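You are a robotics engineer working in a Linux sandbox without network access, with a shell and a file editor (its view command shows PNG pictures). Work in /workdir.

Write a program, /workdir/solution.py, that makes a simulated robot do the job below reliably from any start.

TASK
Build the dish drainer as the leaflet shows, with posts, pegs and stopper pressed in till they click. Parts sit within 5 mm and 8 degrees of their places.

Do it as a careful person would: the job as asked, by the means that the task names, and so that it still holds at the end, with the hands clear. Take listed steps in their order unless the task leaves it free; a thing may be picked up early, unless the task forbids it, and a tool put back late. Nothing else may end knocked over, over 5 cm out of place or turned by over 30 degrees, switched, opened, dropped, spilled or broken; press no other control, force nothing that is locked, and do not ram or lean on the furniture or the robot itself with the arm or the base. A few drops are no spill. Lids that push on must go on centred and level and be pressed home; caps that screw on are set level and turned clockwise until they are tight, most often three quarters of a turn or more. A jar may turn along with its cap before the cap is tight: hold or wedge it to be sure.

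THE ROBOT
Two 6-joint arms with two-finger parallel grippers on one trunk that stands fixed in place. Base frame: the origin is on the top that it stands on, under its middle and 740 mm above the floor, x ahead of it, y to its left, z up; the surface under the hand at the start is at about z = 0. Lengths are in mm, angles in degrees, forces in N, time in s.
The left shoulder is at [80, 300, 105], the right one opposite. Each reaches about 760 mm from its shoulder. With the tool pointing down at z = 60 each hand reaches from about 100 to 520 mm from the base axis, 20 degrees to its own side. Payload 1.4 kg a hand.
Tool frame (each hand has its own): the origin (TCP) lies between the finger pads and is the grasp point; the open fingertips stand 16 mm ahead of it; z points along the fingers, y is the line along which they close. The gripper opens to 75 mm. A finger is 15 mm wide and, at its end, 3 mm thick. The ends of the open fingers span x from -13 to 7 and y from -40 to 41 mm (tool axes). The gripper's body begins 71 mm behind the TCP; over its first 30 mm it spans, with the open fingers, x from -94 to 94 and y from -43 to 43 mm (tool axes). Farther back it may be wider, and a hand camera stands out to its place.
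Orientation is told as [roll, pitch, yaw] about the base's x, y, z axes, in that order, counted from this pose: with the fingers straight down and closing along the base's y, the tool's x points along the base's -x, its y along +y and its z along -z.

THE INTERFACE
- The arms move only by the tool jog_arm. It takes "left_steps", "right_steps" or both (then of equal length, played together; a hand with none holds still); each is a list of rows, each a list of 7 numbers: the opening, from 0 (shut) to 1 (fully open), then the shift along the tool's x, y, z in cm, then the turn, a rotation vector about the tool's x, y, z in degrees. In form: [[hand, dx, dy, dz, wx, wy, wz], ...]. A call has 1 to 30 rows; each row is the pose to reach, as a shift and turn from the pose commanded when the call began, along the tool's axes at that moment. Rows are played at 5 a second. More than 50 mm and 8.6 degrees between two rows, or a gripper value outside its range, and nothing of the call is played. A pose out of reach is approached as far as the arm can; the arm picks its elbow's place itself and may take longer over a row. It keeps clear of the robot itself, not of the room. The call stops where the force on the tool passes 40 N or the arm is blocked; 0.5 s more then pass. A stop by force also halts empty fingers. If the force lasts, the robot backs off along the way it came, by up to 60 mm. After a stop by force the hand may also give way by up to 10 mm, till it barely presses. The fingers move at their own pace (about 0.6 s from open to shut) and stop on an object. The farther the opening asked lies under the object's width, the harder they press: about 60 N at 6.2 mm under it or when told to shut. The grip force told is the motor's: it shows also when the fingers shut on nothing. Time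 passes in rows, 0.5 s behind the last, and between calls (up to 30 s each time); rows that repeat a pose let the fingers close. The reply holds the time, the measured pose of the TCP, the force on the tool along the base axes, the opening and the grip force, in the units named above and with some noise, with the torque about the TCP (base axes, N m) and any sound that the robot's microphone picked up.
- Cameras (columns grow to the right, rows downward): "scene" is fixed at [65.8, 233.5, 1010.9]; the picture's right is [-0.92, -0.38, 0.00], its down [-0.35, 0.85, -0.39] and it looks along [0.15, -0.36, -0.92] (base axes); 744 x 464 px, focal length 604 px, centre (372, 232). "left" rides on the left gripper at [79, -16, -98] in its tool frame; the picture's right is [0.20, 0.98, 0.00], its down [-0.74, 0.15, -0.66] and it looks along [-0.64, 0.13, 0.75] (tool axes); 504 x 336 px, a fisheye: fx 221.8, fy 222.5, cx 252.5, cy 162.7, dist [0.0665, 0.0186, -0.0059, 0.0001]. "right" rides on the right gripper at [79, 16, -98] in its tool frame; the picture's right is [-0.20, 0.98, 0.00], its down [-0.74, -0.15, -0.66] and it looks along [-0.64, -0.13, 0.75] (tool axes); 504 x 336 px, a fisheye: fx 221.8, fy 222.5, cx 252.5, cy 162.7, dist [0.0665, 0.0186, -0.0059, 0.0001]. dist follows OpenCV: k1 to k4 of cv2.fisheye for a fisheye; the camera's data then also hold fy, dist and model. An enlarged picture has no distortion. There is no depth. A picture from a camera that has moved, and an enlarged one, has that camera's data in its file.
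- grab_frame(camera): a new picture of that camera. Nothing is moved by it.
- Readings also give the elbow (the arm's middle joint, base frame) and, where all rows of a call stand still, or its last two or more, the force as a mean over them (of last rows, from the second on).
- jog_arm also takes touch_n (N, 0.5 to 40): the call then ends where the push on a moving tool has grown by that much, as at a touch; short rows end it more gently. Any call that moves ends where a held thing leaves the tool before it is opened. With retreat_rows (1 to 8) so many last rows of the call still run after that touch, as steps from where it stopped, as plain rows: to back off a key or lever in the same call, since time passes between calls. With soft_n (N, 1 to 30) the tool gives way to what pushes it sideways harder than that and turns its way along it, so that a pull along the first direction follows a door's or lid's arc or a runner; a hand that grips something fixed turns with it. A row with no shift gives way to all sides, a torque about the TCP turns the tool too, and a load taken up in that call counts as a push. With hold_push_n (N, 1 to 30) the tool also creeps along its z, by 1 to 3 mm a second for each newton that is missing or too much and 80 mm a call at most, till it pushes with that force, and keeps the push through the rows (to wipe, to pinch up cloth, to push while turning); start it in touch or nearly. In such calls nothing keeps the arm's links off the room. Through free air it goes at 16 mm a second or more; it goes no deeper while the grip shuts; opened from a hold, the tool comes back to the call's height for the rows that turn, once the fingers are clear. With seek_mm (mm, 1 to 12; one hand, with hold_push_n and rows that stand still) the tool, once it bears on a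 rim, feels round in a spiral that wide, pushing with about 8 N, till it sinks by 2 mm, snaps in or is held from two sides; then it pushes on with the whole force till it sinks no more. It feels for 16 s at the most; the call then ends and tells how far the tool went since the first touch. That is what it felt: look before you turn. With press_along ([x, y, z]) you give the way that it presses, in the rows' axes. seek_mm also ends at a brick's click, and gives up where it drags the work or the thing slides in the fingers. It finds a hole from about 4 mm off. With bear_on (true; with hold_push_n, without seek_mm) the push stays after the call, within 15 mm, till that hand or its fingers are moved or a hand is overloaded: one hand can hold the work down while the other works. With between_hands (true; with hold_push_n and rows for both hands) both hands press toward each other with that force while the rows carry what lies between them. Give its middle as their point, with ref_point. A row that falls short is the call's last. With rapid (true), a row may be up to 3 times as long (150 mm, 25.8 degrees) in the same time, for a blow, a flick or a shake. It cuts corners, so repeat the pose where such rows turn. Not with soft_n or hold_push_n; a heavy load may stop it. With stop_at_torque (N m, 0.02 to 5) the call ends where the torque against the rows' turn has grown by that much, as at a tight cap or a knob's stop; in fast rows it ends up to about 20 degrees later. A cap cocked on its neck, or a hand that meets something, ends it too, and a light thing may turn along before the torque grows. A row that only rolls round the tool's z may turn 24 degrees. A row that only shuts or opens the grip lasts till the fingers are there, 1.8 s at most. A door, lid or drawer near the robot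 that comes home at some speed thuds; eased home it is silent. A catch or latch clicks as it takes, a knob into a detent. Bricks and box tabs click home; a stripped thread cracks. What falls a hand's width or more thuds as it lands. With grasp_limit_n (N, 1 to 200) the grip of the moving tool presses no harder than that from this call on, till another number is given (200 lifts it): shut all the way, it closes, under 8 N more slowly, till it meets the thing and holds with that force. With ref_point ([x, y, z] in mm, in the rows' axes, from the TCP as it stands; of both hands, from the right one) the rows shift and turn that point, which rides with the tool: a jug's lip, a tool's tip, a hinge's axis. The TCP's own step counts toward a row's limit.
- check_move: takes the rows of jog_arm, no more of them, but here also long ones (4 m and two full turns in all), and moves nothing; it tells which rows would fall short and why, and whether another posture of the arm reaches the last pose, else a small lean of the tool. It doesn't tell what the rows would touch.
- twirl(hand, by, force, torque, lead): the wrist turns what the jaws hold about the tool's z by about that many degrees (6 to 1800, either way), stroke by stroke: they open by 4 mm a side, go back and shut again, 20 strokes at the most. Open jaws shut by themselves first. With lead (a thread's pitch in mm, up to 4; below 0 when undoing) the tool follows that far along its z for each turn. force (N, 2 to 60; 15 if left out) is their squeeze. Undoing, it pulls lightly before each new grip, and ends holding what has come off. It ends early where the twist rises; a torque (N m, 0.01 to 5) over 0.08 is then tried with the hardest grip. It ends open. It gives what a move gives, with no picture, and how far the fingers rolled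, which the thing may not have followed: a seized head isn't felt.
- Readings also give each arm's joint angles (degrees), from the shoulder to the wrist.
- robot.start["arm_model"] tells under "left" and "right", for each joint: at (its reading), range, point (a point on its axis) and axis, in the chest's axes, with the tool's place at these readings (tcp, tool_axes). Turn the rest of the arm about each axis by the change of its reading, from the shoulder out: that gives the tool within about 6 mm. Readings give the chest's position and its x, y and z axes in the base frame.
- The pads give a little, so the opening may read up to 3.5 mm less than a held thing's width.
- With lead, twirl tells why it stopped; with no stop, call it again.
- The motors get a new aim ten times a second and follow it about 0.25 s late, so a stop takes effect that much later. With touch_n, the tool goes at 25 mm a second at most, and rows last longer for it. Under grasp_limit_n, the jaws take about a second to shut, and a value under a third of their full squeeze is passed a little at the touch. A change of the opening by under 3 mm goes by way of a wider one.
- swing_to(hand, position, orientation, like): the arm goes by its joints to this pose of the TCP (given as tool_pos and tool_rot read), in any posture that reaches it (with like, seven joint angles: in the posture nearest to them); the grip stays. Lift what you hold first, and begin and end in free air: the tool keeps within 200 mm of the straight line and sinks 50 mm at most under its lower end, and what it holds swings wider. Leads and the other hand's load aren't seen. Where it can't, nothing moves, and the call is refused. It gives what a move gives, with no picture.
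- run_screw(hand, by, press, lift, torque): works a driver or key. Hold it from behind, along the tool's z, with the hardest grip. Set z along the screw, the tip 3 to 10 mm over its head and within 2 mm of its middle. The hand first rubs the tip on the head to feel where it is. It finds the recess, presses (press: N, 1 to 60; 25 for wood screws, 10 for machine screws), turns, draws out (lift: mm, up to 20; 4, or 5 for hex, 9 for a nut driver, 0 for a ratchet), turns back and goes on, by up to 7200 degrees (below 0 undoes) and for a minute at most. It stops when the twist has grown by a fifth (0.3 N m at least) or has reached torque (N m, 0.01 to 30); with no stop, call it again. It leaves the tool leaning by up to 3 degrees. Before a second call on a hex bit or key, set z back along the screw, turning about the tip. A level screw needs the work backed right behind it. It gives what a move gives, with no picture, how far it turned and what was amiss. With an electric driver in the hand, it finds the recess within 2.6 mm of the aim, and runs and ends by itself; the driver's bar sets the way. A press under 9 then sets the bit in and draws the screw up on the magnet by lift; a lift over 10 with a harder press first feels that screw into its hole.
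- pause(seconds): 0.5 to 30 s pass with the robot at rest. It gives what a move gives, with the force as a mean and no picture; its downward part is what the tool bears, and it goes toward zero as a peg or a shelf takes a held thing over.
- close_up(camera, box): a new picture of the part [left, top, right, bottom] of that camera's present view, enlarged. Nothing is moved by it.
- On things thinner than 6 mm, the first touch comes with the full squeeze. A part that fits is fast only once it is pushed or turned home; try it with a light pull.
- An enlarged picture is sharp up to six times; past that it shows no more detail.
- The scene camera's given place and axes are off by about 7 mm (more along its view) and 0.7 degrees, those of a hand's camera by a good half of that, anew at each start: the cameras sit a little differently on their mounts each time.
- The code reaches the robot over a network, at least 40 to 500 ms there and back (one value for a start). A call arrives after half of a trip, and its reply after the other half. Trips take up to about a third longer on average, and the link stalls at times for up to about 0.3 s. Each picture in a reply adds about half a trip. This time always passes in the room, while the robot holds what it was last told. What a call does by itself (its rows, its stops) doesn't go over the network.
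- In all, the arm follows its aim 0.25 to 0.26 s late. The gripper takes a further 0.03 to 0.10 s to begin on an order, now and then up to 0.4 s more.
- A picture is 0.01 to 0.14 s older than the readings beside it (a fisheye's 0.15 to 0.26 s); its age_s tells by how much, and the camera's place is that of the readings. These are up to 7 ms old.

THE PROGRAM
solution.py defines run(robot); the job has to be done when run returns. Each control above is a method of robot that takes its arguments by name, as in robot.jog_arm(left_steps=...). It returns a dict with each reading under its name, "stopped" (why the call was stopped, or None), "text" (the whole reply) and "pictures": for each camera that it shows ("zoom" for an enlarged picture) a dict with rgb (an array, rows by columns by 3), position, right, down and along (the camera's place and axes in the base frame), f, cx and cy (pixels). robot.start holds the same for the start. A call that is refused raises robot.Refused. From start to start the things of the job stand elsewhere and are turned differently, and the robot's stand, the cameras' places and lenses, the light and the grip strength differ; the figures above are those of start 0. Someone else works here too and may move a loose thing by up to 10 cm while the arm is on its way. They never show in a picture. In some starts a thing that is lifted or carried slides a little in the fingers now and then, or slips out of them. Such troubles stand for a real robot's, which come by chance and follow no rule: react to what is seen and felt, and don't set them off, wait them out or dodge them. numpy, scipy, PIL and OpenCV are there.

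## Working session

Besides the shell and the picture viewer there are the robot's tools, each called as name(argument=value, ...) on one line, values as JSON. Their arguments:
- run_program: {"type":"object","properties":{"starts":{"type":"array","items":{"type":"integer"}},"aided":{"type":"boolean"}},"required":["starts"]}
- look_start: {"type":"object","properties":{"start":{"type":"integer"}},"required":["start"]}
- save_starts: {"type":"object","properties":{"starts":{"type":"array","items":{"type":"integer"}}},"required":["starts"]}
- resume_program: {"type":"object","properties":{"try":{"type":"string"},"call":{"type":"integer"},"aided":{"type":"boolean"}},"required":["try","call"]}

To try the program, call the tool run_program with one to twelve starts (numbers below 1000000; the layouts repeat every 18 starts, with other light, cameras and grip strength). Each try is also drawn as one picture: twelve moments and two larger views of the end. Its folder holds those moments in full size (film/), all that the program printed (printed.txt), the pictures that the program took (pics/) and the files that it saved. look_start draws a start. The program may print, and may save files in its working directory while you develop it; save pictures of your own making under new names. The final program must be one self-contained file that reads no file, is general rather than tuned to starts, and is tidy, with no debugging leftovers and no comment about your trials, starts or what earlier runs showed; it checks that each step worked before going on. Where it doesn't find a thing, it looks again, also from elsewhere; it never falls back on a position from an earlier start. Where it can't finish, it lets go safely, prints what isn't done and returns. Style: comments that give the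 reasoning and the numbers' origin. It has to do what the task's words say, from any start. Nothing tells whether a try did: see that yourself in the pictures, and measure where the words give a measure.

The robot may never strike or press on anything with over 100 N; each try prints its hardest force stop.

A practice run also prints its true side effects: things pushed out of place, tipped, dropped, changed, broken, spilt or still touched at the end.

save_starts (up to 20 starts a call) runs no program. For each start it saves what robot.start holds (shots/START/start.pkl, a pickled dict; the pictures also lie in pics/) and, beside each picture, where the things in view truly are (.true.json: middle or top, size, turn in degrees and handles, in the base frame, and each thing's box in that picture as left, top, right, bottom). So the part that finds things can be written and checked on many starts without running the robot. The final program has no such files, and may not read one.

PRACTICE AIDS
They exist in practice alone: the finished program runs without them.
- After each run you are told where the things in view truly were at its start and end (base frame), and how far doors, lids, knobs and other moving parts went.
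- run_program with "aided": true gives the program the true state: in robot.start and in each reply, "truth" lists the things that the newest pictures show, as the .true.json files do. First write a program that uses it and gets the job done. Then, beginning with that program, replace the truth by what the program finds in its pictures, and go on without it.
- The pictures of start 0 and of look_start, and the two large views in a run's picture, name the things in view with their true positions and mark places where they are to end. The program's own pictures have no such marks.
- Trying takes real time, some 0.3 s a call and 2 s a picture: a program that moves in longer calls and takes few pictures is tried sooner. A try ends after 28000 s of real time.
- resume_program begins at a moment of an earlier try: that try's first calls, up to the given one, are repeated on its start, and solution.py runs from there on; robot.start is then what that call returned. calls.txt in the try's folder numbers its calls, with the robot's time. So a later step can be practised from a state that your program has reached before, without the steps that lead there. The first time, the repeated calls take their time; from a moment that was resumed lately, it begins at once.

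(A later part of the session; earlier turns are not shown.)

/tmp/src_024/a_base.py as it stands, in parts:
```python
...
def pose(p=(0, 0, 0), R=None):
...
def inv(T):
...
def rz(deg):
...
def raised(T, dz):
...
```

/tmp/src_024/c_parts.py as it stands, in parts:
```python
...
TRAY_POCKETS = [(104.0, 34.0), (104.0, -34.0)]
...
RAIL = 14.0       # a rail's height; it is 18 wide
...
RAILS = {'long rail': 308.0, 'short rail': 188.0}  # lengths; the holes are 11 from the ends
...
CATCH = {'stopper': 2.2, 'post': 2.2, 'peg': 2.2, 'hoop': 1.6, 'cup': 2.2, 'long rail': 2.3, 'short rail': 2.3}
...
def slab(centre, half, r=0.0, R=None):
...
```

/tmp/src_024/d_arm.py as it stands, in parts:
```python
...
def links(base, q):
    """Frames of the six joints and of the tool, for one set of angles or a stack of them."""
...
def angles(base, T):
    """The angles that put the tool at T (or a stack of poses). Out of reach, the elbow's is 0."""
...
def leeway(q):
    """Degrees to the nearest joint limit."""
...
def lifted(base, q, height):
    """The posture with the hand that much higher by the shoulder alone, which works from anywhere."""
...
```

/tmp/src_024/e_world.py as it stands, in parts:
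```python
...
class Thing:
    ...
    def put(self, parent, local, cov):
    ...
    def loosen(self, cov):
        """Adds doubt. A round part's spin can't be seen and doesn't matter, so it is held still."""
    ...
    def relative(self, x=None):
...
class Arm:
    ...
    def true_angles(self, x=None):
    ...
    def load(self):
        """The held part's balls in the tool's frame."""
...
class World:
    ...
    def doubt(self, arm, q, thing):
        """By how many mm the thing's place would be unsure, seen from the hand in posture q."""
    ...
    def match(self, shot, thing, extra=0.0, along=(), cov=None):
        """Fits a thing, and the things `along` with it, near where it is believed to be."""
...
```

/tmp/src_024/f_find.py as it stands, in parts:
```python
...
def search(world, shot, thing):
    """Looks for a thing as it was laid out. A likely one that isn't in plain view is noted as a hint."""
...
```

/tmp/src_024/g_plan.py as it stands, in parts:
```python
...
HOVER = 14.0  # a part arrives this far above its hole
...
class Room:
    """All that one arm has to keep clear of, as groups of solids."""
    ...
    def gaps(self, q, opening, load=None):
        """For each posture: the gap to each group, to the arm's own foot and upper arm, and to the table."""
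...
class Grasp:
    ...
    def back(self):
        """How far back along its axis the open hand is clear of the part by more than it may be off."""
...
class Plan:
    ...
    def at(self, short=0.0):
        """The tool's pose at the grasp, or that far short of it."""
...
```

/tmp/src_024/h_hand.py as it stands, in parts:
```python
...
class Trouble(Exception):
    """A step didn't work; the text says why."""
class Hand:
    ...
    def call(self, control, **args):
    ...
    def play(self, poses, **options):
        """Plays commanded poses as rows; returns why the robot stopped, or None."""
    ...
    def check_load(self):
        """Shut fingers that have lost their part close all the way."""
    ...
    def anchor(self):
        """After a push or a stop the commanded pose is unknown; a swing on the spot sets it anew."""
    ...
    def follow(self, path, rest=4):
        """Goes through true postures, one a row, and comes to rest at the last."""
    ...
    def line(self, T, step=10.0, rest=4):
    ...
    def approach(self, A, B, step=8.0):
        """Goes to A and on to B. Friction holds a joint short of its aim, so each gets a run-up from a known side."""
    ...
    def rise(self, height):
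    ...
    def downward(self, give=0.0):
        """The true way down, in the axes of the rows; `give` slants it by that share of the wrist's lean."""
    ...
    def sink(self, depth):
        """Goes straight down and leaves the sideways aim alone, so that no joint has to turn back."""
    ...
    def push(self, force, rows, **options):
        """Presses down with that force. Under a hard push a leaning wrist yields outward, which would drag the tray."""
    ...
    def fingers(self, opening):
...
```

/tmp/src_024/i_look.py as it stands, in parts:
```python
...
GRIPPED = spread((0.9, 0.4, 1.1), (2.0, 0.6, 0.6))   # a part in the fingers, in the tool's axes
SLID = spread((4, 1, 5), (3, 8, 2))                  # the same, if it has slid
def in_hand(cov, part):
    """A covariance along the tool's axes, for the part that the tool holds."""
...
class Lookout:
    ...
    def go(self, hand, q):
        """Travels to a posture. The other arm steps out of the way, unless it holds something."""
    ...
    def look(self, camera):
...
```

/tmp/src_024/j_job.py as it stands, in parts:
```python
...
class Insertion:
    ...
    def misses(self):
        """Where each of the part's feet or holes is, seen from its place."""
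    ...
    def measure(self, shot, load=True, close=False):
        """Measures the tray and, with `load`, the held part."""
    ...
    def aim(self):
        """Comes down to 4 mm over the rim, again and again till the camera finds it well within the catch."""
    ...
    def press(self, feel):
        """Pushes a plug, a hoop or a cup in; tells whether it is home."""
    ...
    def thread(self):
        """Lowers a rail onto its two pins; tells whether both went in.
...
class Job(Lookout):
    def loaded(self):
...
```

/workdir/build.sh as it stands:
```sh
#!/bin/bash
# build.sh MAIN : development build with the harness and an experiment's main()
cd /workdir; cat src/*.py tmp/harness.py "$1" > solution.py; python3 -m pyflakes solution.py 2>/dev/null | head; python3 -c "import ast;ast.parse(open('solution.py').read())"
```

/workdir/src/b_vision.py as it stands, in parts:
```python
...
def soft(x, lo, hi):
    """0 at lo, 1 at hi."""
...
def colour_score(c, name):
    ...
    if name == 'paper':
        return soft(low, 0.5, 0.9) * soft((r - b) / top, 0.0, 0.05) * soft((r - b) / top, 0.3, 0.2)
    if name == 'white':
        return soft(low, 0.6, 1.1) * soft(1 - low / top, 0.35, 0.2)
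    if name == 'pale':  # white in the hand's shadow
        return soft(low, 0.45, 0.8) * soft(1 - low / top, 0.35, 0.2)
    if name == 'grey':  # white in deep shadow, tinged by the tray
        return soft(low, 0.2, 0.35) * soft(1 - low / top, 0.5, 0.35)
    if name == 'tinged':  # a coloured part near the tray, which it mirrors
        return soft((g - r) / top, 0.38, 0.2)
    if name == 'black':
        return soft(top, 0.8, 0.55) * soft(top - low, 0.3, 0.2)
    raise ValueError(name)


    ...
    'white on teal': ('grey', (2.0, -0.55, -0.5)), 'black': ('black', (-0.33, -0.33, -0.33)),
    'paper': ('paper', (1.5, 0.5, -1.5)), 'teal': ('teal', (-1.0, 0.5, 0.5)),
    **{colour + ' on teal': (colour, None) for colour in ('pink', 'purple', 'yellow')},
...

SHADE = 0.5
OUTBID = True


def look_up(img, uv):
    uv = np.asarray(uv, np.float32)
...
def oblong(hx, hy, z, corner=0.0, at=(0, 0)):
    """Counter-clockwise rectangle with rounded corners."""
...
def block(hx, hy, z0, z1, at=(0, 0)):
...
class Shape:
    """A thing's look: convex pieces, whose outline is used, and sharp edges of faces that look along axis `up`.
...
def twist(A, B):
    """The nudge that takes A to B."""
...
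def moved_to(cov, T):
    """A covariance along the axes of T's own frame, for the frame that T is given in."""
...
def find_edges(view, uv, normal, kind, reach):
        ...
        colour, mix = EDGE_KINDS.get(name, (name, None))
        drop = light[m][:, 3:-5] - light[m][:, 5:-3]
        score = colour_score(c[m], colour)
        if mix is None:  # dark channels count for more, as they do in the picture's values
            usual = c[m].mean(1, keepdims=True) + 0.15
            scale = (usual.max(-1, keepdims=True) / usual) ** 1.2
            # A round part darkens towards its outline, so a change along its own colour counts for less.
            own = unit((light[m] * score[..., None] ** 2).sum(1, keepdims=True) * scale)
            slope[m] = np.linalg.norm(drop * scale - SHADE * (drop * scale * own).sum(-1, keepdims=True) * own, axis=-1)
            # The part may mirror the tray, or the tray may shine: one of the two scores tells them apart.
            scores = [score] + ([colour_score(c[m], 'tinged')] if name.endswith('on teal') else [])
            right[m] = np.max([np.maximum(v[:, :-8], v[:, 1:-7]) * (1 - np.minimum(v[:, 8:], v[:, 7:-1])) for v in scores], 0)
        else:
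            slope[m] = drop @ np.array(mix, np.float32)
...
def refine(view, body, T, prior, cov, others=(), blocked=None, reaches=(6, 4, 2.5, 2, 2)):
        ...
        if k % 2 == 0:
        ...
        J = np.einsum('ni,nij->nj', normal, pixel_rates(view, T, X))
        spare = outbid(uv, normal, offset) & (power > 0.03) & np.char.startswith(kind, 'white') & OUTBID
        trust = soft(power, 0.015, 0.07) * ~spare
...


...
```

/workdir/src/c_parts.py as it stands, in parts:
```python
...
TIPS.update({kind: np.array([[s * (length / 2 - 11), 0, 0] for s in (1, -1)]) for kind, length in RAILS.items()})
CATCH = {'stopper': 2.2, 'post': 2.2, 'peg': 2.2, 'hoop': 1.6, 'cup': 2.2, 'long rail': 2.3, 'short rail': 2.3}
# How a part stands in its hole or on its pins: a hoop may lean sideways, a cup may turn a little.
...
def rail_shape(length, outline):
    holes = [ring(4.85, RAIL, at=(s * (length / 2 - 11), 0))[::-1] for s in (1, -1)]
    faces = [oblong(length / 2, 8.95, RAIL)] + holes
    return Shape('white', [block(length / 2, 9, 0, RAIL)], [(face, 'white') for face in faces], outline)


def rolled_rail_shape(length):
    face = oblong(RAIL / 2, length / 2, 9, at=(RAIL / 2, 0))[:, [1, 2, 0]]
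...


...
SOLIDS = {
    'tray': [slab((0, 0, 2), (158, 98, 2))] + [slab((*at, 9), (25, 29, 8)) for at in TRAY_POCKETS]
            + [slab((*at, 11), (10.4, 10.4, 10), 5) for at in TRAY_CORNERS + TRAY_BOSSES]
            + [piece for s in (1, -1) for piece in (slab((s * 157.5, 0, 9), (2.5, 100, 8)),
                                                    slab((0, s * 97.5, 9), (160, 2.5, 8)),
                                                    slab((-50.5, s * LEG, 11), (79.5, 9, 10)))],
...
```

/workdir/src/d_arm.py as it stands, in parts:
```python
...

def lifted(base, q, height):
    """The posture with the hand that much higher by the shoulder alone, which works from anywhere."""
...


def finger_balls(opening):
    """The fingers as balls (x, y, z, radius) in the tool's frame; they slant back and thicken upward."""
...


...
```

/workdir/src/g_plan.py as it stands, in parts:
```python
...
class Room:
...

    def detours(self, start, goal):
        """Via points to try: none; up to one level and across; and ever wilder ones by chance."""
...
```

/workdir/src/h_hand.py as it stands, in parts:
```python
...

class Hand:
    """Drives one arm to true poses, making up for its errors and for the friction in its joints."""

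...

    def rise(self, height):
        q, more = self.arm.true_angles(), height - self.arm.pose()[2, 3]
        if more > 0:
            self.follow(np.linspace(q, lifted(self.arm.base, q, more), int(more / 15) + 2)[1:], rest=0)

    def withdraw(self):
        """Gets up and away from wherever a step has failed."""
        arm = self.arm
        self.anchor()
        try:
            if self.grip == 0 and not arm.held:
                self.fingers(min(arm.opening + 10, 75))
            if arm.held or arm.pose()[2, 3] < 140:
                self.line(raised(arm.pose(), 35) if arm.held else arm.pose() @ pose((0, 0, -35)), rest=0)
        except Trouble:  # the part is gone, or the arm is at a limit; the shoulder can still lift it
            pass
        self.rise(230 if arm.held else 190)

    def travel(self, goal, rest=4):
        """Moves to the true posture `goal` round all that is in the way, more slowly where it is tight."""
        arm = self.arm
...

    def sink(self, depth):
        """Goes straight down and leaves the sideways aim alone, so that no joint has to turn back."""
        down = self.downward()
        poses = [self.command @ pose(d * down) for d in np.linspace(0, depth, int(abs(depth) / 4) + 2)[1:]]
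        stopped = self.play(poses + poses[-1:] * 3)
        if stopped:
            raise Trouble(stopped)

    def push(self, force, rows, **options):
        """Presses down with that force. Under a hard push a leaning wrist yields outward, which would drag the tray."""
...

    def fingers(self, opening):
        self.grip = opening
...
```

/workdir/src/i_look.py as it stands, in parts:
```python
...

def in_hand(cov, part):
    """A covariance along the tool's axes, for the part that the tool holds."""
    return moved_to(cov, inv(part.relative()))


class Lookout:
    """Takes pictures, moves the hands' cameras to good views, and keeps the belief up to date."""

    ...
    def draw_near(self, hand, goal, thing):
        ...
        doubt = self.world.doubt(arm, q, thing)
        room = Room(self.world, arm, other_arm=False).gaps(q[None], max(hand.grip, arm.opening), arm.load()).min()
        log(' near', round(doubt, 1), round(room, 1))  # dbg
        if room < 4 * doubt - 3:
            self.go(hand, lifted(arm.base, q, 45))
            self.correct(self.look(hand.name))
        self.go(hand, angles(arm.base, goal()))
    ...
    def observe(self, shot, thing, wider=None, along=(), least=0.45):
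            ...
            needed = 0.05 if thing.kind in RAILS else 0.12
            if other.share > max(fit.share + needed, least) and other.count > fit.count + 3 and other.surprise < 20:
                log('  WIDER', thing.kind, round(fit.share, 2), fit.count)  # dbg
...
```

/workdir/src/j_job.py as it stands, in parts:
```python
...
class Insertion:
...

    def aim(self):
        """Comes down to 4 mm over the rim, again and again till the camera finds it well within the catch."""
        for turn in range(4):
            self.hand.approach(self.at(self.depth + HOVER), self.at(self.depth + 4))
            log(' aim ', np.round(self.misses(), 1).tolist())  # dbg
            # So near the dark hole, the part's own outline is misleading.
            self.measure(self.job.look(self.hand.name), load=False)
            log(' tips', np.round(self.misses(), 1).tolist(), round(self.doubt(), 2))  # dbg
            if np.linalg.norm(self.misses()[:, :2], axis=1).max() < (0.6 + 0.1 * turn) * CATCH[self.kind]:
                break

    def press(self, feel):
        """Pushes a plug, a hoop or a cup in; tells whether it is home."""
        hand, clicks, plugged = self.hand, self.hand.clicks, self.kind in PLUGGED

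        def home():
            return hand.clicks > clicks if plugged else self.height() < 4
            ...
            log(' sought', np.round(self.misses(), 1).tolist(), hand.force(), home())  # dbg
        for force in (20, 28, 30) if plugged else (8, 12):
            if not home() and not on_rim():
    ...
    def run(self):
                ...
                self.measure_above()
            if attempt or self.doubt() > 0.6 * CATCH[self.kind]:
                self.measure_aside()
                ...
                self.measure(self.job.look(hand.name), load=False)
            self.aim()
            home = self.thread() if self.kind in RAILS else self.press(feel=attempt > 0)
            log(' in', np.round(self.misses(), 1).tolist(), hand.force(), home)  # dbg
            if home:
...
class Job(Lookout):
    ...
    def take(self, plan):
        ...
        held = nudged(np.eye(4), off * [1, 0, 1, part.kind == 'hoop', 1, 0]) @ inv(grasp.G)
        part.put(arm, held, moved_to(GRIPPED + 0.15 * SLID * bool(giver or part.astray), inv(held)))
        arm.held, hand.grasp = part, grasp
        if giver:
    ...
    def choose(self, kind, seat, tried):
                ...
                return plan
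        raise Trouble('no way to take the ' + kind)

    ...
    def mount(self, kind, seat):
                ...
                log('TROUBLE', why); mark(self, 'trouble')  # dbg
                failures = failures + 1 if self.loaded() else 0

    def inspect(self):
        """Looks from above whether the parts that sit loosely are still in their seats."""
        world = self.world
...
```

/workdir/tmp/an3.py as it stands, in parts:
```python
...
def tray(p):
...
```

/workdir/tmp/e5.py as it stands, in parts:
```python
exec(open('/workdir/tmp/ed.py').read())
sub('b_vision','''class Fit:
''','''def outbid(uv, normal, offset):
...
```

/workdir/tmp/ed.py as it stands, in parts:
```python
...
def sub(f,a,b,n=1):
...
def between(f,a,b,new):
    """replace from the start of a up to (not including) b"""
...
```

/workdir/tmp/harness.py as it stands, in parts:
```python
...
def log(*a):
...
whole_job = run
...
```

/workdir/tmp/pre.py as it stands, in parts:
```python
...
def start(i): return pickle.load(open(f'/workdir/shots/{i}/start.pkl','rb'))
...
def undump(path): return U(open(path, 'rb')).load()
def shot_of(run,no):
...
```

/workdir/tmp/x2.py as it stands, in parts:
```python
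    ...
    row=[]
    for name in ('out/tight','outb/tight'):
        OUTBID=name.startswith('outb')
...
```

```bash
cd /workdir; cat > tmp/e6.py <<'E'
exec(open('/workdir/tmp/ed.py').read())
sub('b_vision','SHADE = 0.5\nOUTBID = True\n\n\n','')
sub('b_vision',' & OUTBID','')
sub('b_vision','drop * scale - SHADE * (drop','drop * scale - 0.5 * (drop')
sub('b_vision','''    if name == 'tinged':''','''    if name == 'dim':  # white in the darkness between the fingers
        return soft(low, 0.1, 0.2) * soft(1 - low / top, 0.6, 0.45)
    if name == 'tinged':''')
sub('b_vision',"""'paper': ('paper', (1.5, 0.5, -1.5)), 'teal': ('teal', (-1.0, 0.5, 0.5)),""","""'paper': ('paper', (1.5, 0.5, -1.5)), 'teal': ('teal', (-1.0, 0.5, 0.5)), 'bore': ('dim', (0.4, 0.4, 0.4)),""")
between('c_parts','''    faces = [oblong(length / 2, 8.95, RAIL)] + holes''','''def rolled_rail_shape''','''    faces = [(oblong(length / 2, 8.95, RAIL), 'white')] + [(hole, 'bore') for hole in holes]
    return Shape('white', [block(length / 2, 9, 0, RAIL)], faces, outline)


''')
sub('c_parts',"""    'tray': [slab((0, 0, 2), (158, 98, 2))] + [slab((*at, 9), (25, 29, 8)) for at in TRAY_POCKETS]
""","""    'tray': [slab((0, 0, 2), (158, 98, 2))]
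            + [slab((104 + s * 23.5, 0, 9), (1.5, 63, 8)) for s in (1, -1)]  # the pockets' walls
            + [slab((104, y, 9), (25, half, 8)) for y, half in ((61.5, 1.5), (0, 8), (-61.5, 1.5))]
""")
sub('c_parts',"'hoop': 1.6, 'cup': 2.2,","'hoop': 1.6, 'cup': 1.4,")
between('i_look','def in_hand(cov, part):','class Lookout','''def in_hand(cov, part):
    """A covariance along the tool's axes, for the part that the tool holds. The pads keep a rail from rolling."""
    firm = np.diag([1, 1, 1, 0.25 if part.kind in RAILS else 1, 1, 1])
    return moved_to(firm @ cov @ firm, inv(part.relative()))


''')
sub('i_look','other.count > fit.count + 3 and','other.count > max(fit.count + 3, 14) and')
sub('j_job','''        part.put(arm, held, moved_to(GRIPPED + 0.15 * SLID * bool(giver or part.astray), inv(held)))
''','''        part.put(arm, held, 0.0)
        part.loosen(in_hand(GRIPPED + 0.15 * SLID * bool(giver or part.astray), part))
''')
sub('j_job','''            if attempt or self.doubt() > 0.6 * CATCH[self.kind]:''','''            if attempt or self.doubt() > max(0.6 * CATCH[self.kind], 0.95):''')
between('j_job','    def aim(self):','    def press','''    def aim(self):
        """Comes down to just over the rim till the camera finds it well within the catch; tells whether it may go in."""
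        for turn in range(4):
            # A rail's far end may hang lower than it seems and drag on its pin, so each try stays higher.
            clear = self.depth + 4 + (2 + 2 * turn) * (self.kind in RAILS)
            self.hand.approach(self.at(clear + HOVER - 4), self.at(clear))
            log(' aim ', np.round(self.misses(), 1).tolist())  # dbg
            # So near the dark hole, the part's own outline is misleading.
            self.measure(self.job.look(self.hand.name), load=False)
            log(' tips', np.round(self.misses(), 1).tolist(), round(self.doubt(), 2))  # dbg
            miss = np.linalg.norm(self.misses()[:, :2], axis=1).max() / CATCH[self.kind]
            if miss < 0.6 + 0.1 * turn:
                break
        return miss < 2

''')
sub('j_job','''            self.aim()
            home = self.thread() if self.kind in RAILS else self.press(feel=attempt > 0)
''','''            home = self.aim() and (self.thread() if self.kind in RAILS else self.press(feel=attempt > 0))
''')
sub('j_job','''        for force in (20, 28, 30) if plugged else (8, 12):''','''        for _ in range(2):  # dbg
            if self.kind == 'cup' and not home():  # dbg
                if self.seat[1, 3] > 0: hand.push(4, 24, rub=6.0)  # dbg
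                else: hand.push(6, 10, seek_mm=2)  # dbg
                log(' rubbed' if self.seat[1, 3] > 0 else ' sought', np.round(self.misses(), 1).tolist(), hand.force(), home())  # dbg
        for force in (20, 28, 30) if plugged else (8, 12):''')
between('h_hand','    def push(self','    def fingers','''    def push(self, force, rows, rub=0.0, **options):
        """Presses down with that force. Under a hard push a leaning wrist yields outward, which would drag the tray."""
        along = self.downward(0.5 if force > 15 else 0.0)
        poses = [pose(rub * min(k / rows + 0.3, 1) * (k < rows - 3) * rz(45 * k)[0]) @ self.command for k in range(rows)]
        self.play(poses, hold_push_n=force, press_along=along.tolist(), **options)

''')
between('h_hand','    def sink(self','    def push','''    def sink(self, depth):
        """Goes straight down, or till it touches. It leaves the sideways aim alone, so that no joint has to turn back."""
        down = self.downward()
        poses = [self.command @ pose(d * down) for d in np.linspace(0, depth, int(abs(depth) / 4) + 2)[1:]]
        if self.play(poses + poses[-1:] * 3, touch_n=12):  # well over what the joints' friction feigns
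            self.anchor()

''')
between('h_hand','    def rise(self','    def travel','''    def rise(self, height):
        arm = self.arm
        more = height - arm.pose()[2, 3]
        if more > 0:
            self.follow(Room(self.world, arm).way_up(arm.true_angles(), more, max(self.grip, arm.opening)), rest=0)

    def withdraw(self):
        """Gets up and away from wherever a step has failed."""
        arm = self.arm
        self.anchor()
        try:
            if self.grip == 0 and not arm.held:
                self.fingers(min(arm.opening + 10, 75))
            if arm.pose()[2, 3] < (180 if arm.held else 140):
                self.line(raised(arm.pose(), 35) if arm.held else arm.pose() @ pose((0, 0, -35)), rest=0)
        except Trouble:  # the part is gone, or the arm is at a limit; it can still rise in some other way
            pass
        self.rise(210 if arm.held else 190)

''')
sub('g_plan','''    def detours(self''','''    def way_up(self, q, height, opening):
        """Postures that raise the hand by that height: plumb, by the shoulder or by the elbow, whichever keeps clearest."""
        base, rises = self.arm.base, np.linspace(0, height, int(height / 15) + 2)[1:]
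        ways = [np.array([lifted(base, q, rise, joint) for rise in rises]) for joint in (1, 2)]
        ways.append(angles(base, np.array([raised(links(base, q)[6], rise) for rise in rises])))
        return min(ways, key=lambda way: (np.maximum(20 - self.gaps(way, opening, self.arm.load()), 0) ** 2).sum()
                   + 1e5 * (self.leeway(way).min() < min(self.leeway(q), 3) - 1))

    def detours(self''')
between('d_arm','def lifted(','def finger_balls','''def lifted(base, q, height, joint=1):
    """The posture with the hand about that much higher by one joint alone. The shoulder can do that from anywhere."""
    frames = links(base, q)
    return q - np.eye(6)[joint] * height / np.linalg.norm((frames[6] - frames[joint])[:2, 3])


''')
sub('i_look','''        room = Room(self.world, arm, other_arm=False).gaps(q[None], max(hand.grip, arm.opening), arm.load()).min()
        log(' near', round(doubt, 1), round(room, 1))  # dbg
        if room < 4 * doubt - 3:
            self.go(hand, lifted(arm.base, q, 45))
''','''        room, opening = Room(self.world, arm, other_arm=False), max(hand.grip, arm.opening)
        log(' near', round(doubt, 1), round(room.gaps(q[None], opening, arm.load()).min(), 1))  # dbg
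        if room.gaps(q[None], opening, arm.load()).min() < 4 * doubt - 3:
            self.go(hand, room.way_up(q, 45, opening)[-1])
''')
sub('h_hand','''class Hand:
''','''class DeadEnd(Trouble):
    """Trying again would end in the same way."""


class Hand:
''')
sub('j_job',"raise Trouble('no way to take the ' + kind)","raise DeadEnd('no way to take the ' + kind)")
sub('j_job','''                failures = failures + 1 if self.loaded() else 0
''','''                failures = failures + 1 if self.loaded() else 0
                if isinstance(why, DeadEnd):
                    return
''')
E
cp -r src /tmp/src_pre6; python3 tmp/e6.py; cat tmp/ed.py; grep -n "lifted" src/*.py
```

```text
def _p(f): return f if '/' in f else '/workdir/src/'+f+('' if f.endswith('.py') else '.py')
def sub(f,a,b,n=1):
    f=_p(f); s=open(f).read(); assert a in s,(f,a); open(f,'w').write(s.replace(a,b) if n==0 else s.replace(a,b,n))
def between(f,a,b,new):
    """replace from the start of a up to (not including) b"""
    f=_p(f); s=open(f).read(); i=s.index(a); j=len(s) if b is None else s.index(b,i+1); open(f,'w').write(s[:i]+new+s[j:])
src/d_arm.py:50:def lifted(base, q, height, joint=1):
src/g_plan.py:87:        ways = [np.array([lifted(base, q, rise, joint) for rise in rises]) for joint in (1, 2)]
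src/g_plan.py:98:            swung = [lifted(base, q, rise) for q, _, rise in rises]
```

```bash
cd /workdir; export OMP_NUM_THREADS=1 OPENBLAS_NUM_THREADS=1; cat > tmp/m4.py <<'E'
# development only: opens the fingers in mid-travel now and then, to practise the recovery
ODDS = {'stopper': 0.35, 'hoop': 0.15, 'post': 0.25, 'peg': 0.3, 'cup': 0.3, 'long rail': 0.2, 'short rail': 0.2}
_travel, _play = Hand.travel, Hand.play
def travel(self, goal, rest=4):
    part = self.arm.held
    if part and not getattr(part, 'injected', False):
        part.injected = True
        if N['rng'].random() < ODDS[part.kind]: N['drop'] = N['rng'].uniform(0.15, 1.0)
    try: return _travel(self, goal, rest)
    finally: N['drop'] = None
def play(self, poses, **options):
    if N.get('drop') and len(poses) > 4:
        k = max(int(N['drop'] * (len(poses) - 3)), 1); N['drop'] = None
        _play(self, poses[:k])
        log('INJECT', self.arm.held.kind, self.arm.held.pose()[:3, 3])
        w = min(self.grasp.width + 30, 75) / 75
        self.call('jog_arm', **{self.name + '_steps': [[w] + [0] * 6] * 4})
        self.call('jog_arm', **{self.name + '_steps': [[0] * 7] * 4})
        self.anchor(); self.check_load()
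        return 'injected'
    return _play(self, poses, **options)
Hand.travel, Hand.play = travel, play
LIMIT = 6600
def main(robot):
    N['rng'] = np.random.default_rng(int(np.asarray(robot.start['pictures']['scene']['rgb']).sum()) % 100000)
    whole_job(robot)
E
./build.sh tmp/m4.py; sed -i "s/('out\/tight','outb\/tight')/('outb\/tight',)/" tmp/x2.py; (python3 tmp/x2.py v | grep -e W -e med | cut -c1-250) & (cat tmp/s1.py | head -30; python3 tmp/s1.py 024_start27 191 194 196 | grep -v "  see" | tail -22 | cut -c1-200); wait
```

```text
# s1.py RUN shot shot ... : replay the stray search on stored pictures
exec(open('/workdir/tmp/pre.py').read())
np.set_printoptions(precision=2,suppress=True,linewidth=200)
import time
def log(*a):
    if 'see' not in a[0] and 'try' not in a[0]: print(*a)
memo={}; ims=[]
for no in map(int,sys.argv[2:]):
    w,s=shot_of(sys.argv[1],no); job=Job.__new__(Job); job.world=w; print('shot',no,s.name); t0=time.time()
    for k,t in enumerate(w.things):
        if k in memo and t.known and t.astray: t.local=None
        if k in memo: t.leads,t.shots=memo[k]
    job.correct(s)
    for k,t in enumerate(w.things):
        if t.astray and t.parent is None and not t.known:
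            r=search_stray(w,s,t); memo[k]=t.leads,t.shots; print('  =>',t.kind,r,t.hint,r and t.pose()[:3,[3,2]].T.ravel(),round(time.time()-t0,1))
    im=draw(w,s,2); ims.append(cv2.resize(im,(960,int(960*im.shape[0]/im.shape[1])),interpolation=cv2.INTER_AREA)[:600])
while len(ims)%2: ims.append(ims[0]*0)
cv2.imwrite('/workdir/tmp/a.png',np.vstack([np.hstack([cv2.resize(i,(960,600)) for i in ims[k:k+2]]) for k in range(0,len(ims),2)])[...,::-1])
  => post False (np.float64(0.8145833333333333), array([ 451.03, -316.74,   23.02])) False 1.4
shot 194 right
  lead post [ 481.46 -291.8    21.53] [-0.77 -0.64 -0.03] 0.85 [(0.71, 52), (0.96, 23)] True (np.float64(0.7089255852842808), np.False_)
  lead post [ 430.27 -335.01   21.09] [ 0.76  0.65 -0.04] 0.85 [(0.54, 54), (0.76, 25)] True (np.float64(0.5512407407407407), np.False_)
  lead post [ 485.25 -289.4     8.  ] [-0.78 -0.63  0.  ] 1.0 [(0.8, 50), (0.17, 24)] False False
  lead post [ 482.77 -291.2    18.15] [-0.77 -0.64 -0.03] 0.85 [(0.76, 51), (0.88, 24)] False False
  lead post [ 486.14 -289.03    8.  ] [-0.78 -0.62  0.  ] 1.0 [(0.73, 49), (0.12, 24)] False False
  lead post [ 481.48 -291.77   21.53] [-0.77 -0.64 -0.03] 0.85 [(0.73, 52), (0.96, 23)] True (np.float64(0.7170986622073577), np.False_)
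  lead post [ 433.33 -332.2    15.  ] [ 0.7   0.6  -0.39] 0.85 [(0.61, 51), (0.08, 25)] False False
  lead post [ 429.95 -335.23   21.34] [ 0.76  0.65 -0.02] 0.85 [(0.55, 55), (0.8, 25)] True (np.float64(0.5718181818181818), np.False_)
  => post False (np.float64(0.7170986622073577), array([ 452.23, -316.18,   20.41])) False 2.0
shot 196 right
  lead post [ 481.31 -292.02   22.61] [-0.77 -0.64 -0.08] 0.85 [(0.61, 51), (0.77, 53), (0.96, 23)] True (np.float64(0.8124191049129524), True)
  lead post [ 481.32 -292.04   22.72] [-0.77 -0.64 -0.08] 0.85 [(0.58, 52), (0.75, 53), (0.96, 23)] True (np.float64(0.6483125092025831), np.False_)
  lead post [ 429.12 -336.23   21.25] [0.76 0.65 0.01] 0.85 [(0.46, 50), (0.52, 54), (0.78, 23)] True (np.float64(0.49898604401502955), np.False_)
  lead post [ 483.49 -296.88    8.  ] [-0.78 -0.63  0.  ] 1.0 [(0.88, 49), (0.24, 50), (0.75, 24)] False False
  lead post [ 481.4  -291.91   22.48] [-0.76 -0.64 -0.09] 0.85 [(0.63, 52), (0.75, 53), (0.96, 24)] True (np.float64(0.8151719480728914), True)
  lead post [ 430.65 -340.24    8.  ] [0.77 0.64 0.  ] 1.0 [(0.68, 47), (0.06, 52), (0.44, 25)] False False
  lead post [ 431.03 -339.49    8.  ] [0.78 0.63 0.  ] 1.0 [(0.67, 48), (0.06, 52), (0.46, 24)] False False
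  lead post [ 429.08 -336.05   24.41] [ 0.76  0.65 -0.04] 0.85 [(0.45, 51), (0.46, 56), (0.83, 24)] True (np.float64(0.49543650793650795), np.False_)
  lead post [ 428.17 -336.12   23.75] [0.77 0.64 0.02] 0.85 [(0.51, 51), (0.45, 55), (0.88, 24)] True (np.float64(0.5211489898989898), np.False_)
  => post True (np.float64(0.8151719480728914), array([ 452.34, -316.32,   19.04])) [ 481.4  -291.91   22.48   -0.76   -0.64   -0.09] 2.6
28 427 s [-6.9 -0.8  1.3  0.8  0.1 -0.9] 0.79W
24 453 l [ -1.4   3.4  11.    0.9 -10.3   1.6] 0.79W
26 443 s [ 4.3 -0.1  2.4 -0.1 -0.9  0.2] 0.94W
('outb/tight', 'long rail') 37 med [ 0.1  -0.14 -0.51 -0.06 -0.25  0.06  0.85  0.  ] mad [0.27 0.3  0.99 0.18 0.27 0.19] rms [0.45 0.63 2.4  0.27 1.77 0.34] wide 1.0
('outb/tight', 'short rail') 32 med [ 0.57  0.08 -0.22 -0.07  0.04  0.14  0.82  0.  ] mad [0.4  0.38 0.55 0.11 0.22 0.35] rms [1.57 0.48 0.76 0.22 0.28 0.4 ] wide 2.0
```

```bash
cd /workdir; export OMP_NUM_THREADS=1 OPENBLAS_NUM_THREADS=1; cat > tmp/x4.py <<'E'
# replay of first in-hand fits: logged share against the present code's
exec(open('/workdir/tmp/pre.py').read())
import re
np.set_printoptions(precision=2,suppress=True,linewidth=200)
res={}
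for d in sorted(glob.glob('/workdir/runs/024_*'))[::2]:
    kind=None;armed=False
    for l in open(d+'/log.txt'):
        m=re.search(r'PLAN (\w+( rail)?) ',l)
        if m: kind=m.group(1); armed=False; fresh=True
        if ' put cost' in l and fresh: armed=True; fresh=False
        m=re.search(r'^\[(\d+).*see (left|right) '+str(kind)+r' ([\d.]+) (\d+) \[([^\]]*)\]',l)
        if armed and m:
            armed=False
            if 'rail' in kind: continue
            w,s=shot_of(d.split('/')[-1],int(m.group(1))); part=s.arm.held
            if part is None: continue
            before=inv(s.pose())@part.pose(); fit=w.match(s,part)
            new=twist(before,fit.T)*[1,1,1,57,57,57]; old=np.array([float(x) for x in m.group(5).split()])
            res.setdefault(kind,[]).append([float(m.group(3)),fit.share,np.linalg.norm((new-old)[:2]),np.linalg.norm(old[:2]),np.linalg.norm(new[:2])])
for k,v in res.items(): v=np.array(v); print(k,len(v),'mean',v.mean(0),'min',v.min(0)[:2],'max',v.max(0)[2:])
w,s=shot_of('024_start37',100)
E
(python3 tmp/x4.py 2>&1 | tail -8) & (cat > tmp/x5.py <<'E'
exec(open('/workdir/tmp/pre.py').read())
np.set_printoptions(precision=1,suppress=True,linewidth=200)
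import time
for f in sorted(glob.glob('/workdir/runs/024_start37/st/job*.pkl'))[::3]:
    job=undump(f); w=job.world
    for arm in w.arms.values():
        q=arm.true_angles(); h=190-arm.pose()[2,3]
        if h>0:
            t=time.time(); r=Room(w,arm); way=r.way_up(q,h,arm.opening)
            print(f[-8:-4],arm.name,arm.pose()[:3,3],np.degrees(way[-1]-q),links(arm.base,way[-1])[6][:3,3],r.gaps(way,arm.opening).min().round(),round(time.time()-t,2))
E
python3 tmp/x5.py); wait
```

```text
0039 left [ 404.4 -146.6   74.2] [  0.  -12.2   0.    0.    0.    0. ] [ 400.9 -142.1  189.8] 31.0 0.01
0099 left [247.  232.1 167.2] [ 0.  -7.3  0.   0.   0.   0. ] [238.2 235.3 189.4] 35.0 0.01
0099 right [405.1 -71.2 114.7] [  0. -11.   0.   0.   0.   0.] [397.5 -76.1 189.4] 26.0 0.01
0162 left [356.4 108.  163.3] [ 0.  -4.6  0.   0.   0.   0. ] [351.7 111.4 189.7] 32.0 0.01
0162 right [405.2   2.8 112.4] [  0.  -10.1   0.    0.    0.    0. ] [398.6  -1.9 189.1] 20.0 0.01
0218 left [477.5  46.6 110.8] [ 0.  -9.7  0.   0.   0.   0. ] [470.9  50.5 189.5] 20.0 0.01
0218 right [ 299.5 -255.6   96.4] [  0. -24.   0.   0.   0.   0.] [ 284.1 -258.8  188. ] 23.0 0.01
0271 left [ 347.2 -135.2  120.2] [ 0. -8.  0.  0.  0.  0.] [ 343.5 -129.3  189.6] 25.0 0.01
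0346 right [ 358.8 -232.9  110.5] [  0.  -15.9   0.    0.    0.    0. ] [ 346.7 -233.   186.8] 24.0 0.01
0362 right [104.5 -85.4  89.3] [  0.    4.5 -24.7  20.1   0.   -0. ] [104.5 -85.4 190. ] -22.0 0.01
0380 right [119.5 -96.9 104.4] [ -0.    4.8 -21.3  16.5  -0.   -0. ] [119.5 -96.9 190. ] -19.0 0.01
0442 right [499.9 -92.8 121.5] [ 0.  -8.4  0.   0.   0.   0. ] [492.9 -95.1 189.1] 40.0 0.01
0529 right [265.1 133.2 151.8] [ 0.  -4.8  0.   0.   0.   0. ] [262.7 128.3 189.8] 40.0 0.01
stopper 7 mean [0.91 0.84 0.46 0.82 0.45] min [0.83 0.38] max [2.73 3.32 0.69]
hoop 36 mean [0.86 0.89 0.24 2.16 2.09] min [0.78 0.81] max [ 1.25 11.99 11.97]
post 24 mean [0.76 0.74 0.31 0.78 0.73] min [0.52 0.5 ] max [3.08 4.6  2.38]
peg 12 mean [0.87 0.87 0.17 0.83 0.92] min [0.75 0.78] max [0.36 1.45 1.77]
cup 12 mean [0.77 0.79 0.65 2.22 2.12] min [0.63 0.7 ] max [1.37 3.21 3.17]
```

```bash
cd /workdir; ./build.sh tmp/m4.py; rm -rf /tmp/src_025; cp -r src /tmp/src_025
```

```text
(no output)
```

run_program(starts=[100,101,102,103,104,105,106,107,108,109,110,111], aided=true)

```text
start 100: the program ran to its end; ended at 1855 s after 711 calls; force stops 0; side effects: none; picture: runs/025_start100/film.png
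truly, at the start (base frame, mm): drip tray middle [399.0, -71.0, 11.0], turned -89.0 degrees; plate hoop middle [380.0, -347.0, 47.0], turned 0.0 degrees; plate hoop middle [416.0, -347.0, 47.0], turned 0.0 degrees; plate hoop middle [452.0, -347.0, 47.0], turned 0.0 degrees; plate hoop middle [488.0, -347.0, 47.0], turned 0.0 degrees; plate hoop middle [524.0, -346.0, 47.0], turned 0.0 degrees; plate hoop middle [560.0, -346.0, 47.0], turned 0.0 degrees; cutlery cup middle [152.0, -77.0, 40.0], turned 1.0 degrees; cutlery cup middle [291.0, -383.0, 40.0], turned 25.0 degrees; long rail middle [223.0, -55.0, 7.0], turned -90.0 degrees; short rail middle [354.0, 285.0, 7.0], turned 3.0 degrees; long rail middle [267.0, -60.0, 7.0], turned -90.0 degrees; short rail middle [406.0, 141.0, 7.0], turned -174.0 degrees; corner post middle [363.0, 202.0, 50.0], turned 92.0 degrees; corner post middle [407.0, 203.0, 50.0], turned 92.0 degrees; corner post middle [451.0, 204.0, 50.0], turned 92.0 degrees
truly, at the end (base frame, mm): drip tray middle [400.0, -72.0, 11.0], turned -89.0 degrees; plate hoop middle [401.0, -89.0, 47.0], turned -89.0 degrees; plate hoop middle [399.0, -64.0, 47.0], turned 91.0 degrees; plate hoop middle [399.0, -32.0, 47.0], turned 91.0 degrees; plate hoop middle [398.0, -7.0, 47.0], turned 91.0 degrees; plate hoop middle [398.0, 19.0, 47.0], turned 92.0 degrees; plate hoop middle [398.0, 44.0, 47.0], turned 91.0 degrees; cutlery cup middle [368.0, -176.0, 45.0], turned 92.0 degrees; cutlery cup middle [435.0, -176.0, 45.0], turned 91.0 degrees; long rail middle [483.0, -69.0, 68.0], turned -89.0 degrees; short rail middle [403.0, -215.0, 82.0], turned -179.0 degrees; long rail middle [317.0, -73.0, 68.0], turned -89.0 degrees; short rail middle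 [449.0, -48.0, 66.0], turned 177.0 degrees; corner post middle [486.0, -213.0, 50.0], turned 39.0 degrees; corner post middle [320.0, -216.0, 50.0], turned 46.0 degrees; corner post middle [480.0, 73.0, 50.0], turned 75.0 degrees
stopper: not where it was: stopper
hoop: the hoop slipped out of the fingers
hoop: the hoop slipped out of the fingers
hoop: the hoop slipped out of the fingers
hoop: the hoop slipped out of the fingers
cup: the cup slipped out of the fingers
cup: no free way for the right arm
cup: no free way for the right arm
short rail: the short rail slipped out of the fingers
short rail: not found: short rail
short rail: no way to take the short rail
hoop: not found: short rail
short rail: no way to take the short rail
Not mounted: short rail

start 101: the program ran to its end; ended at 2054 s after 902 calls; force stops 0; side effects: dr cup0 is still touched; picture: runs/025_start101/film.png
truly, at the start (base frame, mm): drip tray middle [423.0, -304.0, 11.0], turned -91.0 degrees; plate hoop middle [314.0, -546.0, 47.0], turned -1.0 degrees; plate hoop middle [350.0, -546.0, 47.0], turned -1.0 degrees; plate hoop middle [386.0, -547.0, 47.0], turned -1.0 degrees; plate hoop middle [422.0, -547.0, 47.0], turned -1.0 degrees; plate hoop middle [458.0, -548.0, 47.0], turned -1.0 degrees; plate hoop middle [494.0, -548.0, 47.0], turned -1.0 degrees; cutlery cup middle [219.0, -621.0, 40.0], turned 11.0 degrees; cutlery cup middle [101.0, -459.0, 40.0], turned 169.0 degrees; long rail middle [212.0, -336.0, 7.0], turned -94.0 degrees; short rail middle [406.0, -105.0, 7.0], turned -3.0 degrees; long rail middle [264.0, -291.0, 7.0], turned -91.0 degrees; short rail middle [461.0, -57.0, 7.0], turned 0.0 degrees; corner post middle [197.0, 21.0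, 50.0], turned 88.0 degrees; corner post middle [241.0, 20.0, 50.0], turned 88.0 degrees; corner post middle [285.0, 18.0, 50.0], turned 88.0 degrees
truly, at the end (base frame, mm): drip tray middle [423.0, -304.0, 11.0], turned -91.0 degrees; plate hoop middle [336.0, -515.0, 25.0], turned -50.0 degrees; plate hoop middle [423.0, -321.0, 47.0], turned 89.0 degrees; plate hoop middle [423.0, -294.0, 47.0], turned 89.0 degrees; plate hoop middle [424.0, -266.0, 47.0], turned 89.0 degrees; plate hoop middle [425.0, -240.0, 47.0], turned 89.0 degrees; plate hoop middle [426.0, -213.0, 47.0], turned 89.0 degrees; cutlery cup middle [193.0, 270.0, 252.0], turned -12.0 degrees; cutlery cup middle [454.0, -408.0, 45.0], turned 89.0 degrees; long rail middle [212.0, -336.0, 7.0], turned -94.0 degrees; short rail middle [406.0, -105.0, 7.0], turned -3.0 degrees; long rail middle [264.0, -291.0, 7.0], turned -91.0 degrees; short rail middle [461.0, -57.0, 7.0], turned 0.0 degrees; corner post middle [503.0, -449.0, 50.0], turned -138.0 degrees; corner post middle [337.0, -445.0, 50.0], turned 24.0 degrees; corner post middle [509.0, -163.0, 50.0], turned 61.0 degrees
stopper: not where it was: stopper
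stopper: the fingers missed the stopper
hoop: the hoop slipped out of the fingers
hoop: not found: hoop
hoop: no way to take the hoop
post: the post slipped out of the fingers
post: the fingers missed the post
post: the post slipped out of the fingers
post: the fingers missed the post
post: the post slipped out of the fingers
post: the fingers missed the post
peg: the peg slipped out of the fingers
cup: the cup slipped out of the fingers
cup: no free way for the left arm
cup: no free way for the left arm
cup: no free way for the left arm
cup: no free way for the left arm
cup: no free way for the left arm
cup: no free way for the left arm
long rail: no free way for the left arm
long rail: no free way for the left arm
long rail: no free way for the left arm
long rail: no free way for the left arm
long rail: no free way for the left arm
long rail: no free way for the left arm
long rail: no free way for the left arm
long rail: no free way for the left arm
long rail: no free way for the left arm
long rail: no free way for the left arm
long rail: no free way for the left arm
long rail: no free way for the left arm
long rail: no free way for the left arm
long rail: no free way for the left arm
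hoop: no free way for the left arm
hoop: no free way for the left arm
hoop: no free way for the left arm
hoop: no free way for the left arm
hoop: no free way for the left arm
hoop: no free way for the left arm
hoop: no free way for the left arm
cup: no free way for the left arm
cup: no free way for the left arm
cup: no free way for the left arm
cup: no free way for the left arm
cup: no free way for the left arm
cup: no free way for the left arm
cup: no free way for the left arm
long rail: no free way for the left arm
long rail: no free way for the left arm
long rail: no free way for the left arm
long rail: no free way for the left arm
long rail: no free way for the left arm
long rail: no free way for the left arm
long rail: no free way for the left arm
long rail: no free way for the left arm
long rail: no free way for the left arm
long rail: no free way for the left arm
long rail: no free way for the left arm
long rail: no free way for the left arm
long rail: no free way for the left arm
long rail: no free way for the left arm
Stopped: no free way for the left arm
Not mounted: hoop, cup, long rail, long rail, short rail, short rail

start 102: the program ran to its end; ended at 1902 s after 828 calls; force stops 27, the hardest at 81 N; side effects: dr cup0 is still touched; picture: runs/025_start102/film.png
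truly, at the start (base frame, mm): drip tray middle [375.0, -110.0, 11.0], turned -97.0 degrees; plate hoop middle [277.0, -381.0, 47.0], turned 5.0 degrees; plate hoop middle [313.0, -378.0, 47.0], turned 5.0 degrees; plate hoop middle [349.0, -375.0, 47.0], turned 5.0 degrees; plate hoop middle [385.0, -372.0, 47.0], turned 5.0 degrees; plate hoop middle [421.0, -369.0, 47.0], turned 5.0 degrees; plate hoop middle [457.0, -366.0, 47.0], turned 5.0 degrees; cutlery cup middle [112.0, -179.0, 40.0], turned 26.0 degrees; cutlery cup middle [190.0, -394.0, 40.0], turned -99.0 degrees; long rail middle [105.0, 22.0, 7.0], turned -89.0 degrees; short rail middle [405.0, 94.0, 7.0], turned -4.0 degrees; long rail middle [185.0, -38.0, 7.0], turned 88.0 degrees; short rail middle [396.0, 134.0, 7.0], turned 0.0 degrees; corner post middle [292.0, 179.0, 50.0], turned 90.0 degrees; corner post middle [336.0, 179.0, 50.0], turned 90.0 degrees; corner post middle [380.0, 179.0, 50.0], turned 90.0 degrees
truly, at the end (base frame, mm): drip tray middle [376.0, -109.0, 11.0], turned -97.0 degrees; plate hoop middle [374.0, -127.0, 47.0], turned 83.0 degrees; plate hoop middle [377.0, -97.0, 47.0], turned 83.0 degrees; plate hoop middle [381.0, -73.0, 47.0], turned 83.0 degrees; plate hoop middle [383.0, -46.0, 47.0], turned 83.0 degrees; plate hoop middle [387.0, -22.0, 47.0], turned 83.0 degrees; plate hoop middle [390.0, 7.0, 47.0], turned -97.0 degrees; cutlery cup middle [234.0, 37.0, 63.0], turned -133.0 degrees; cutlery cup middle [396.0, -217.0, 45.0], turned 82.0 degrees; long rail middle [105.0, 22.0, 7.0], turned -89.0 degrees; short rail middle [406.0, 97.0, 7.0], turned -4.0 degrees; long rail middle [188.0, -54.0, 7.0], turned 87.0 degrees; short rail middle [396.0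, 134.0, 7.0], turned 0.0 degrees; corner post middle [441.0, -261.0, 50.0], turned 95.0 degrees; corner post middle [276.0, -241.0, 50.0], turned 14.0 degrees; corner post middle [476.0, 22.0, 50.0], turned 67.0 degrees
 is now the measured one
long rail: stopped in row 7 (right hand): the force on the tool passed its limit at 48 N (the readings are from after the stop); the commanded pose is now the measured one
long rail: stopped in row 7 (right hand): the force on the tool passed its limit at 47 N (the readings are from after the stop); the commanded pose is now the measured one
long rail: stopped in row 7 (right hand): the force on the tool passed its limit at 47 N (the readings are from after the stop); the commanded pose is now the measured one
long rail: stopped in row 7 (right hand): the force on the tool passed its limit at 47 N (the readings are from after the stop); the commanded pose is now the measured one
long rail: stopped in row 7 (right hand): the force on the tool passed its limit at 48 N (the readings are from after the stop); the commanded pose is now the measured one
long rail: stopped in row 7 (right hand): the force on the tool passed its limit at 48 N (the readings are from after the stop); the commanded pose is now the measured one
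long rail: stopped in row 7 (right hand): the force on the tool passed its limit at 61 N (the readings are from after the stop); the commanded pose is now the measured one
long rail: stopped in row 7 (right hand): the force on the tool passed its limit at 47 N (the readings are from after the stop); the commanded pose is now the measured one
long rail: stopped in row 7 (right hand): the force on the tool passed its limit at 48 N (the readings are from after the stop); the commanded pose is now the measured one
long rail: stopped in row 7 (right hand): the force on the tool passed its limit at 47 N (the readings are from after the stop); the commanded pose is now the measured one
long rail: stopped in row 7 (right hand): the force on the tool passed its limit at 48 N (the readings are from after the stop); the commanded pose is now the measured one
long rail: stopped in row 6 (right hand): the force on the tool passed its limit at 81 N (the readings are from after the stop); the commanded pose is now the measured one
long rail: stopped in row 7 (right hand): the force on the tool passed its limit at 49 N (the readings are from after the stop); the commanded pose is now the measured one
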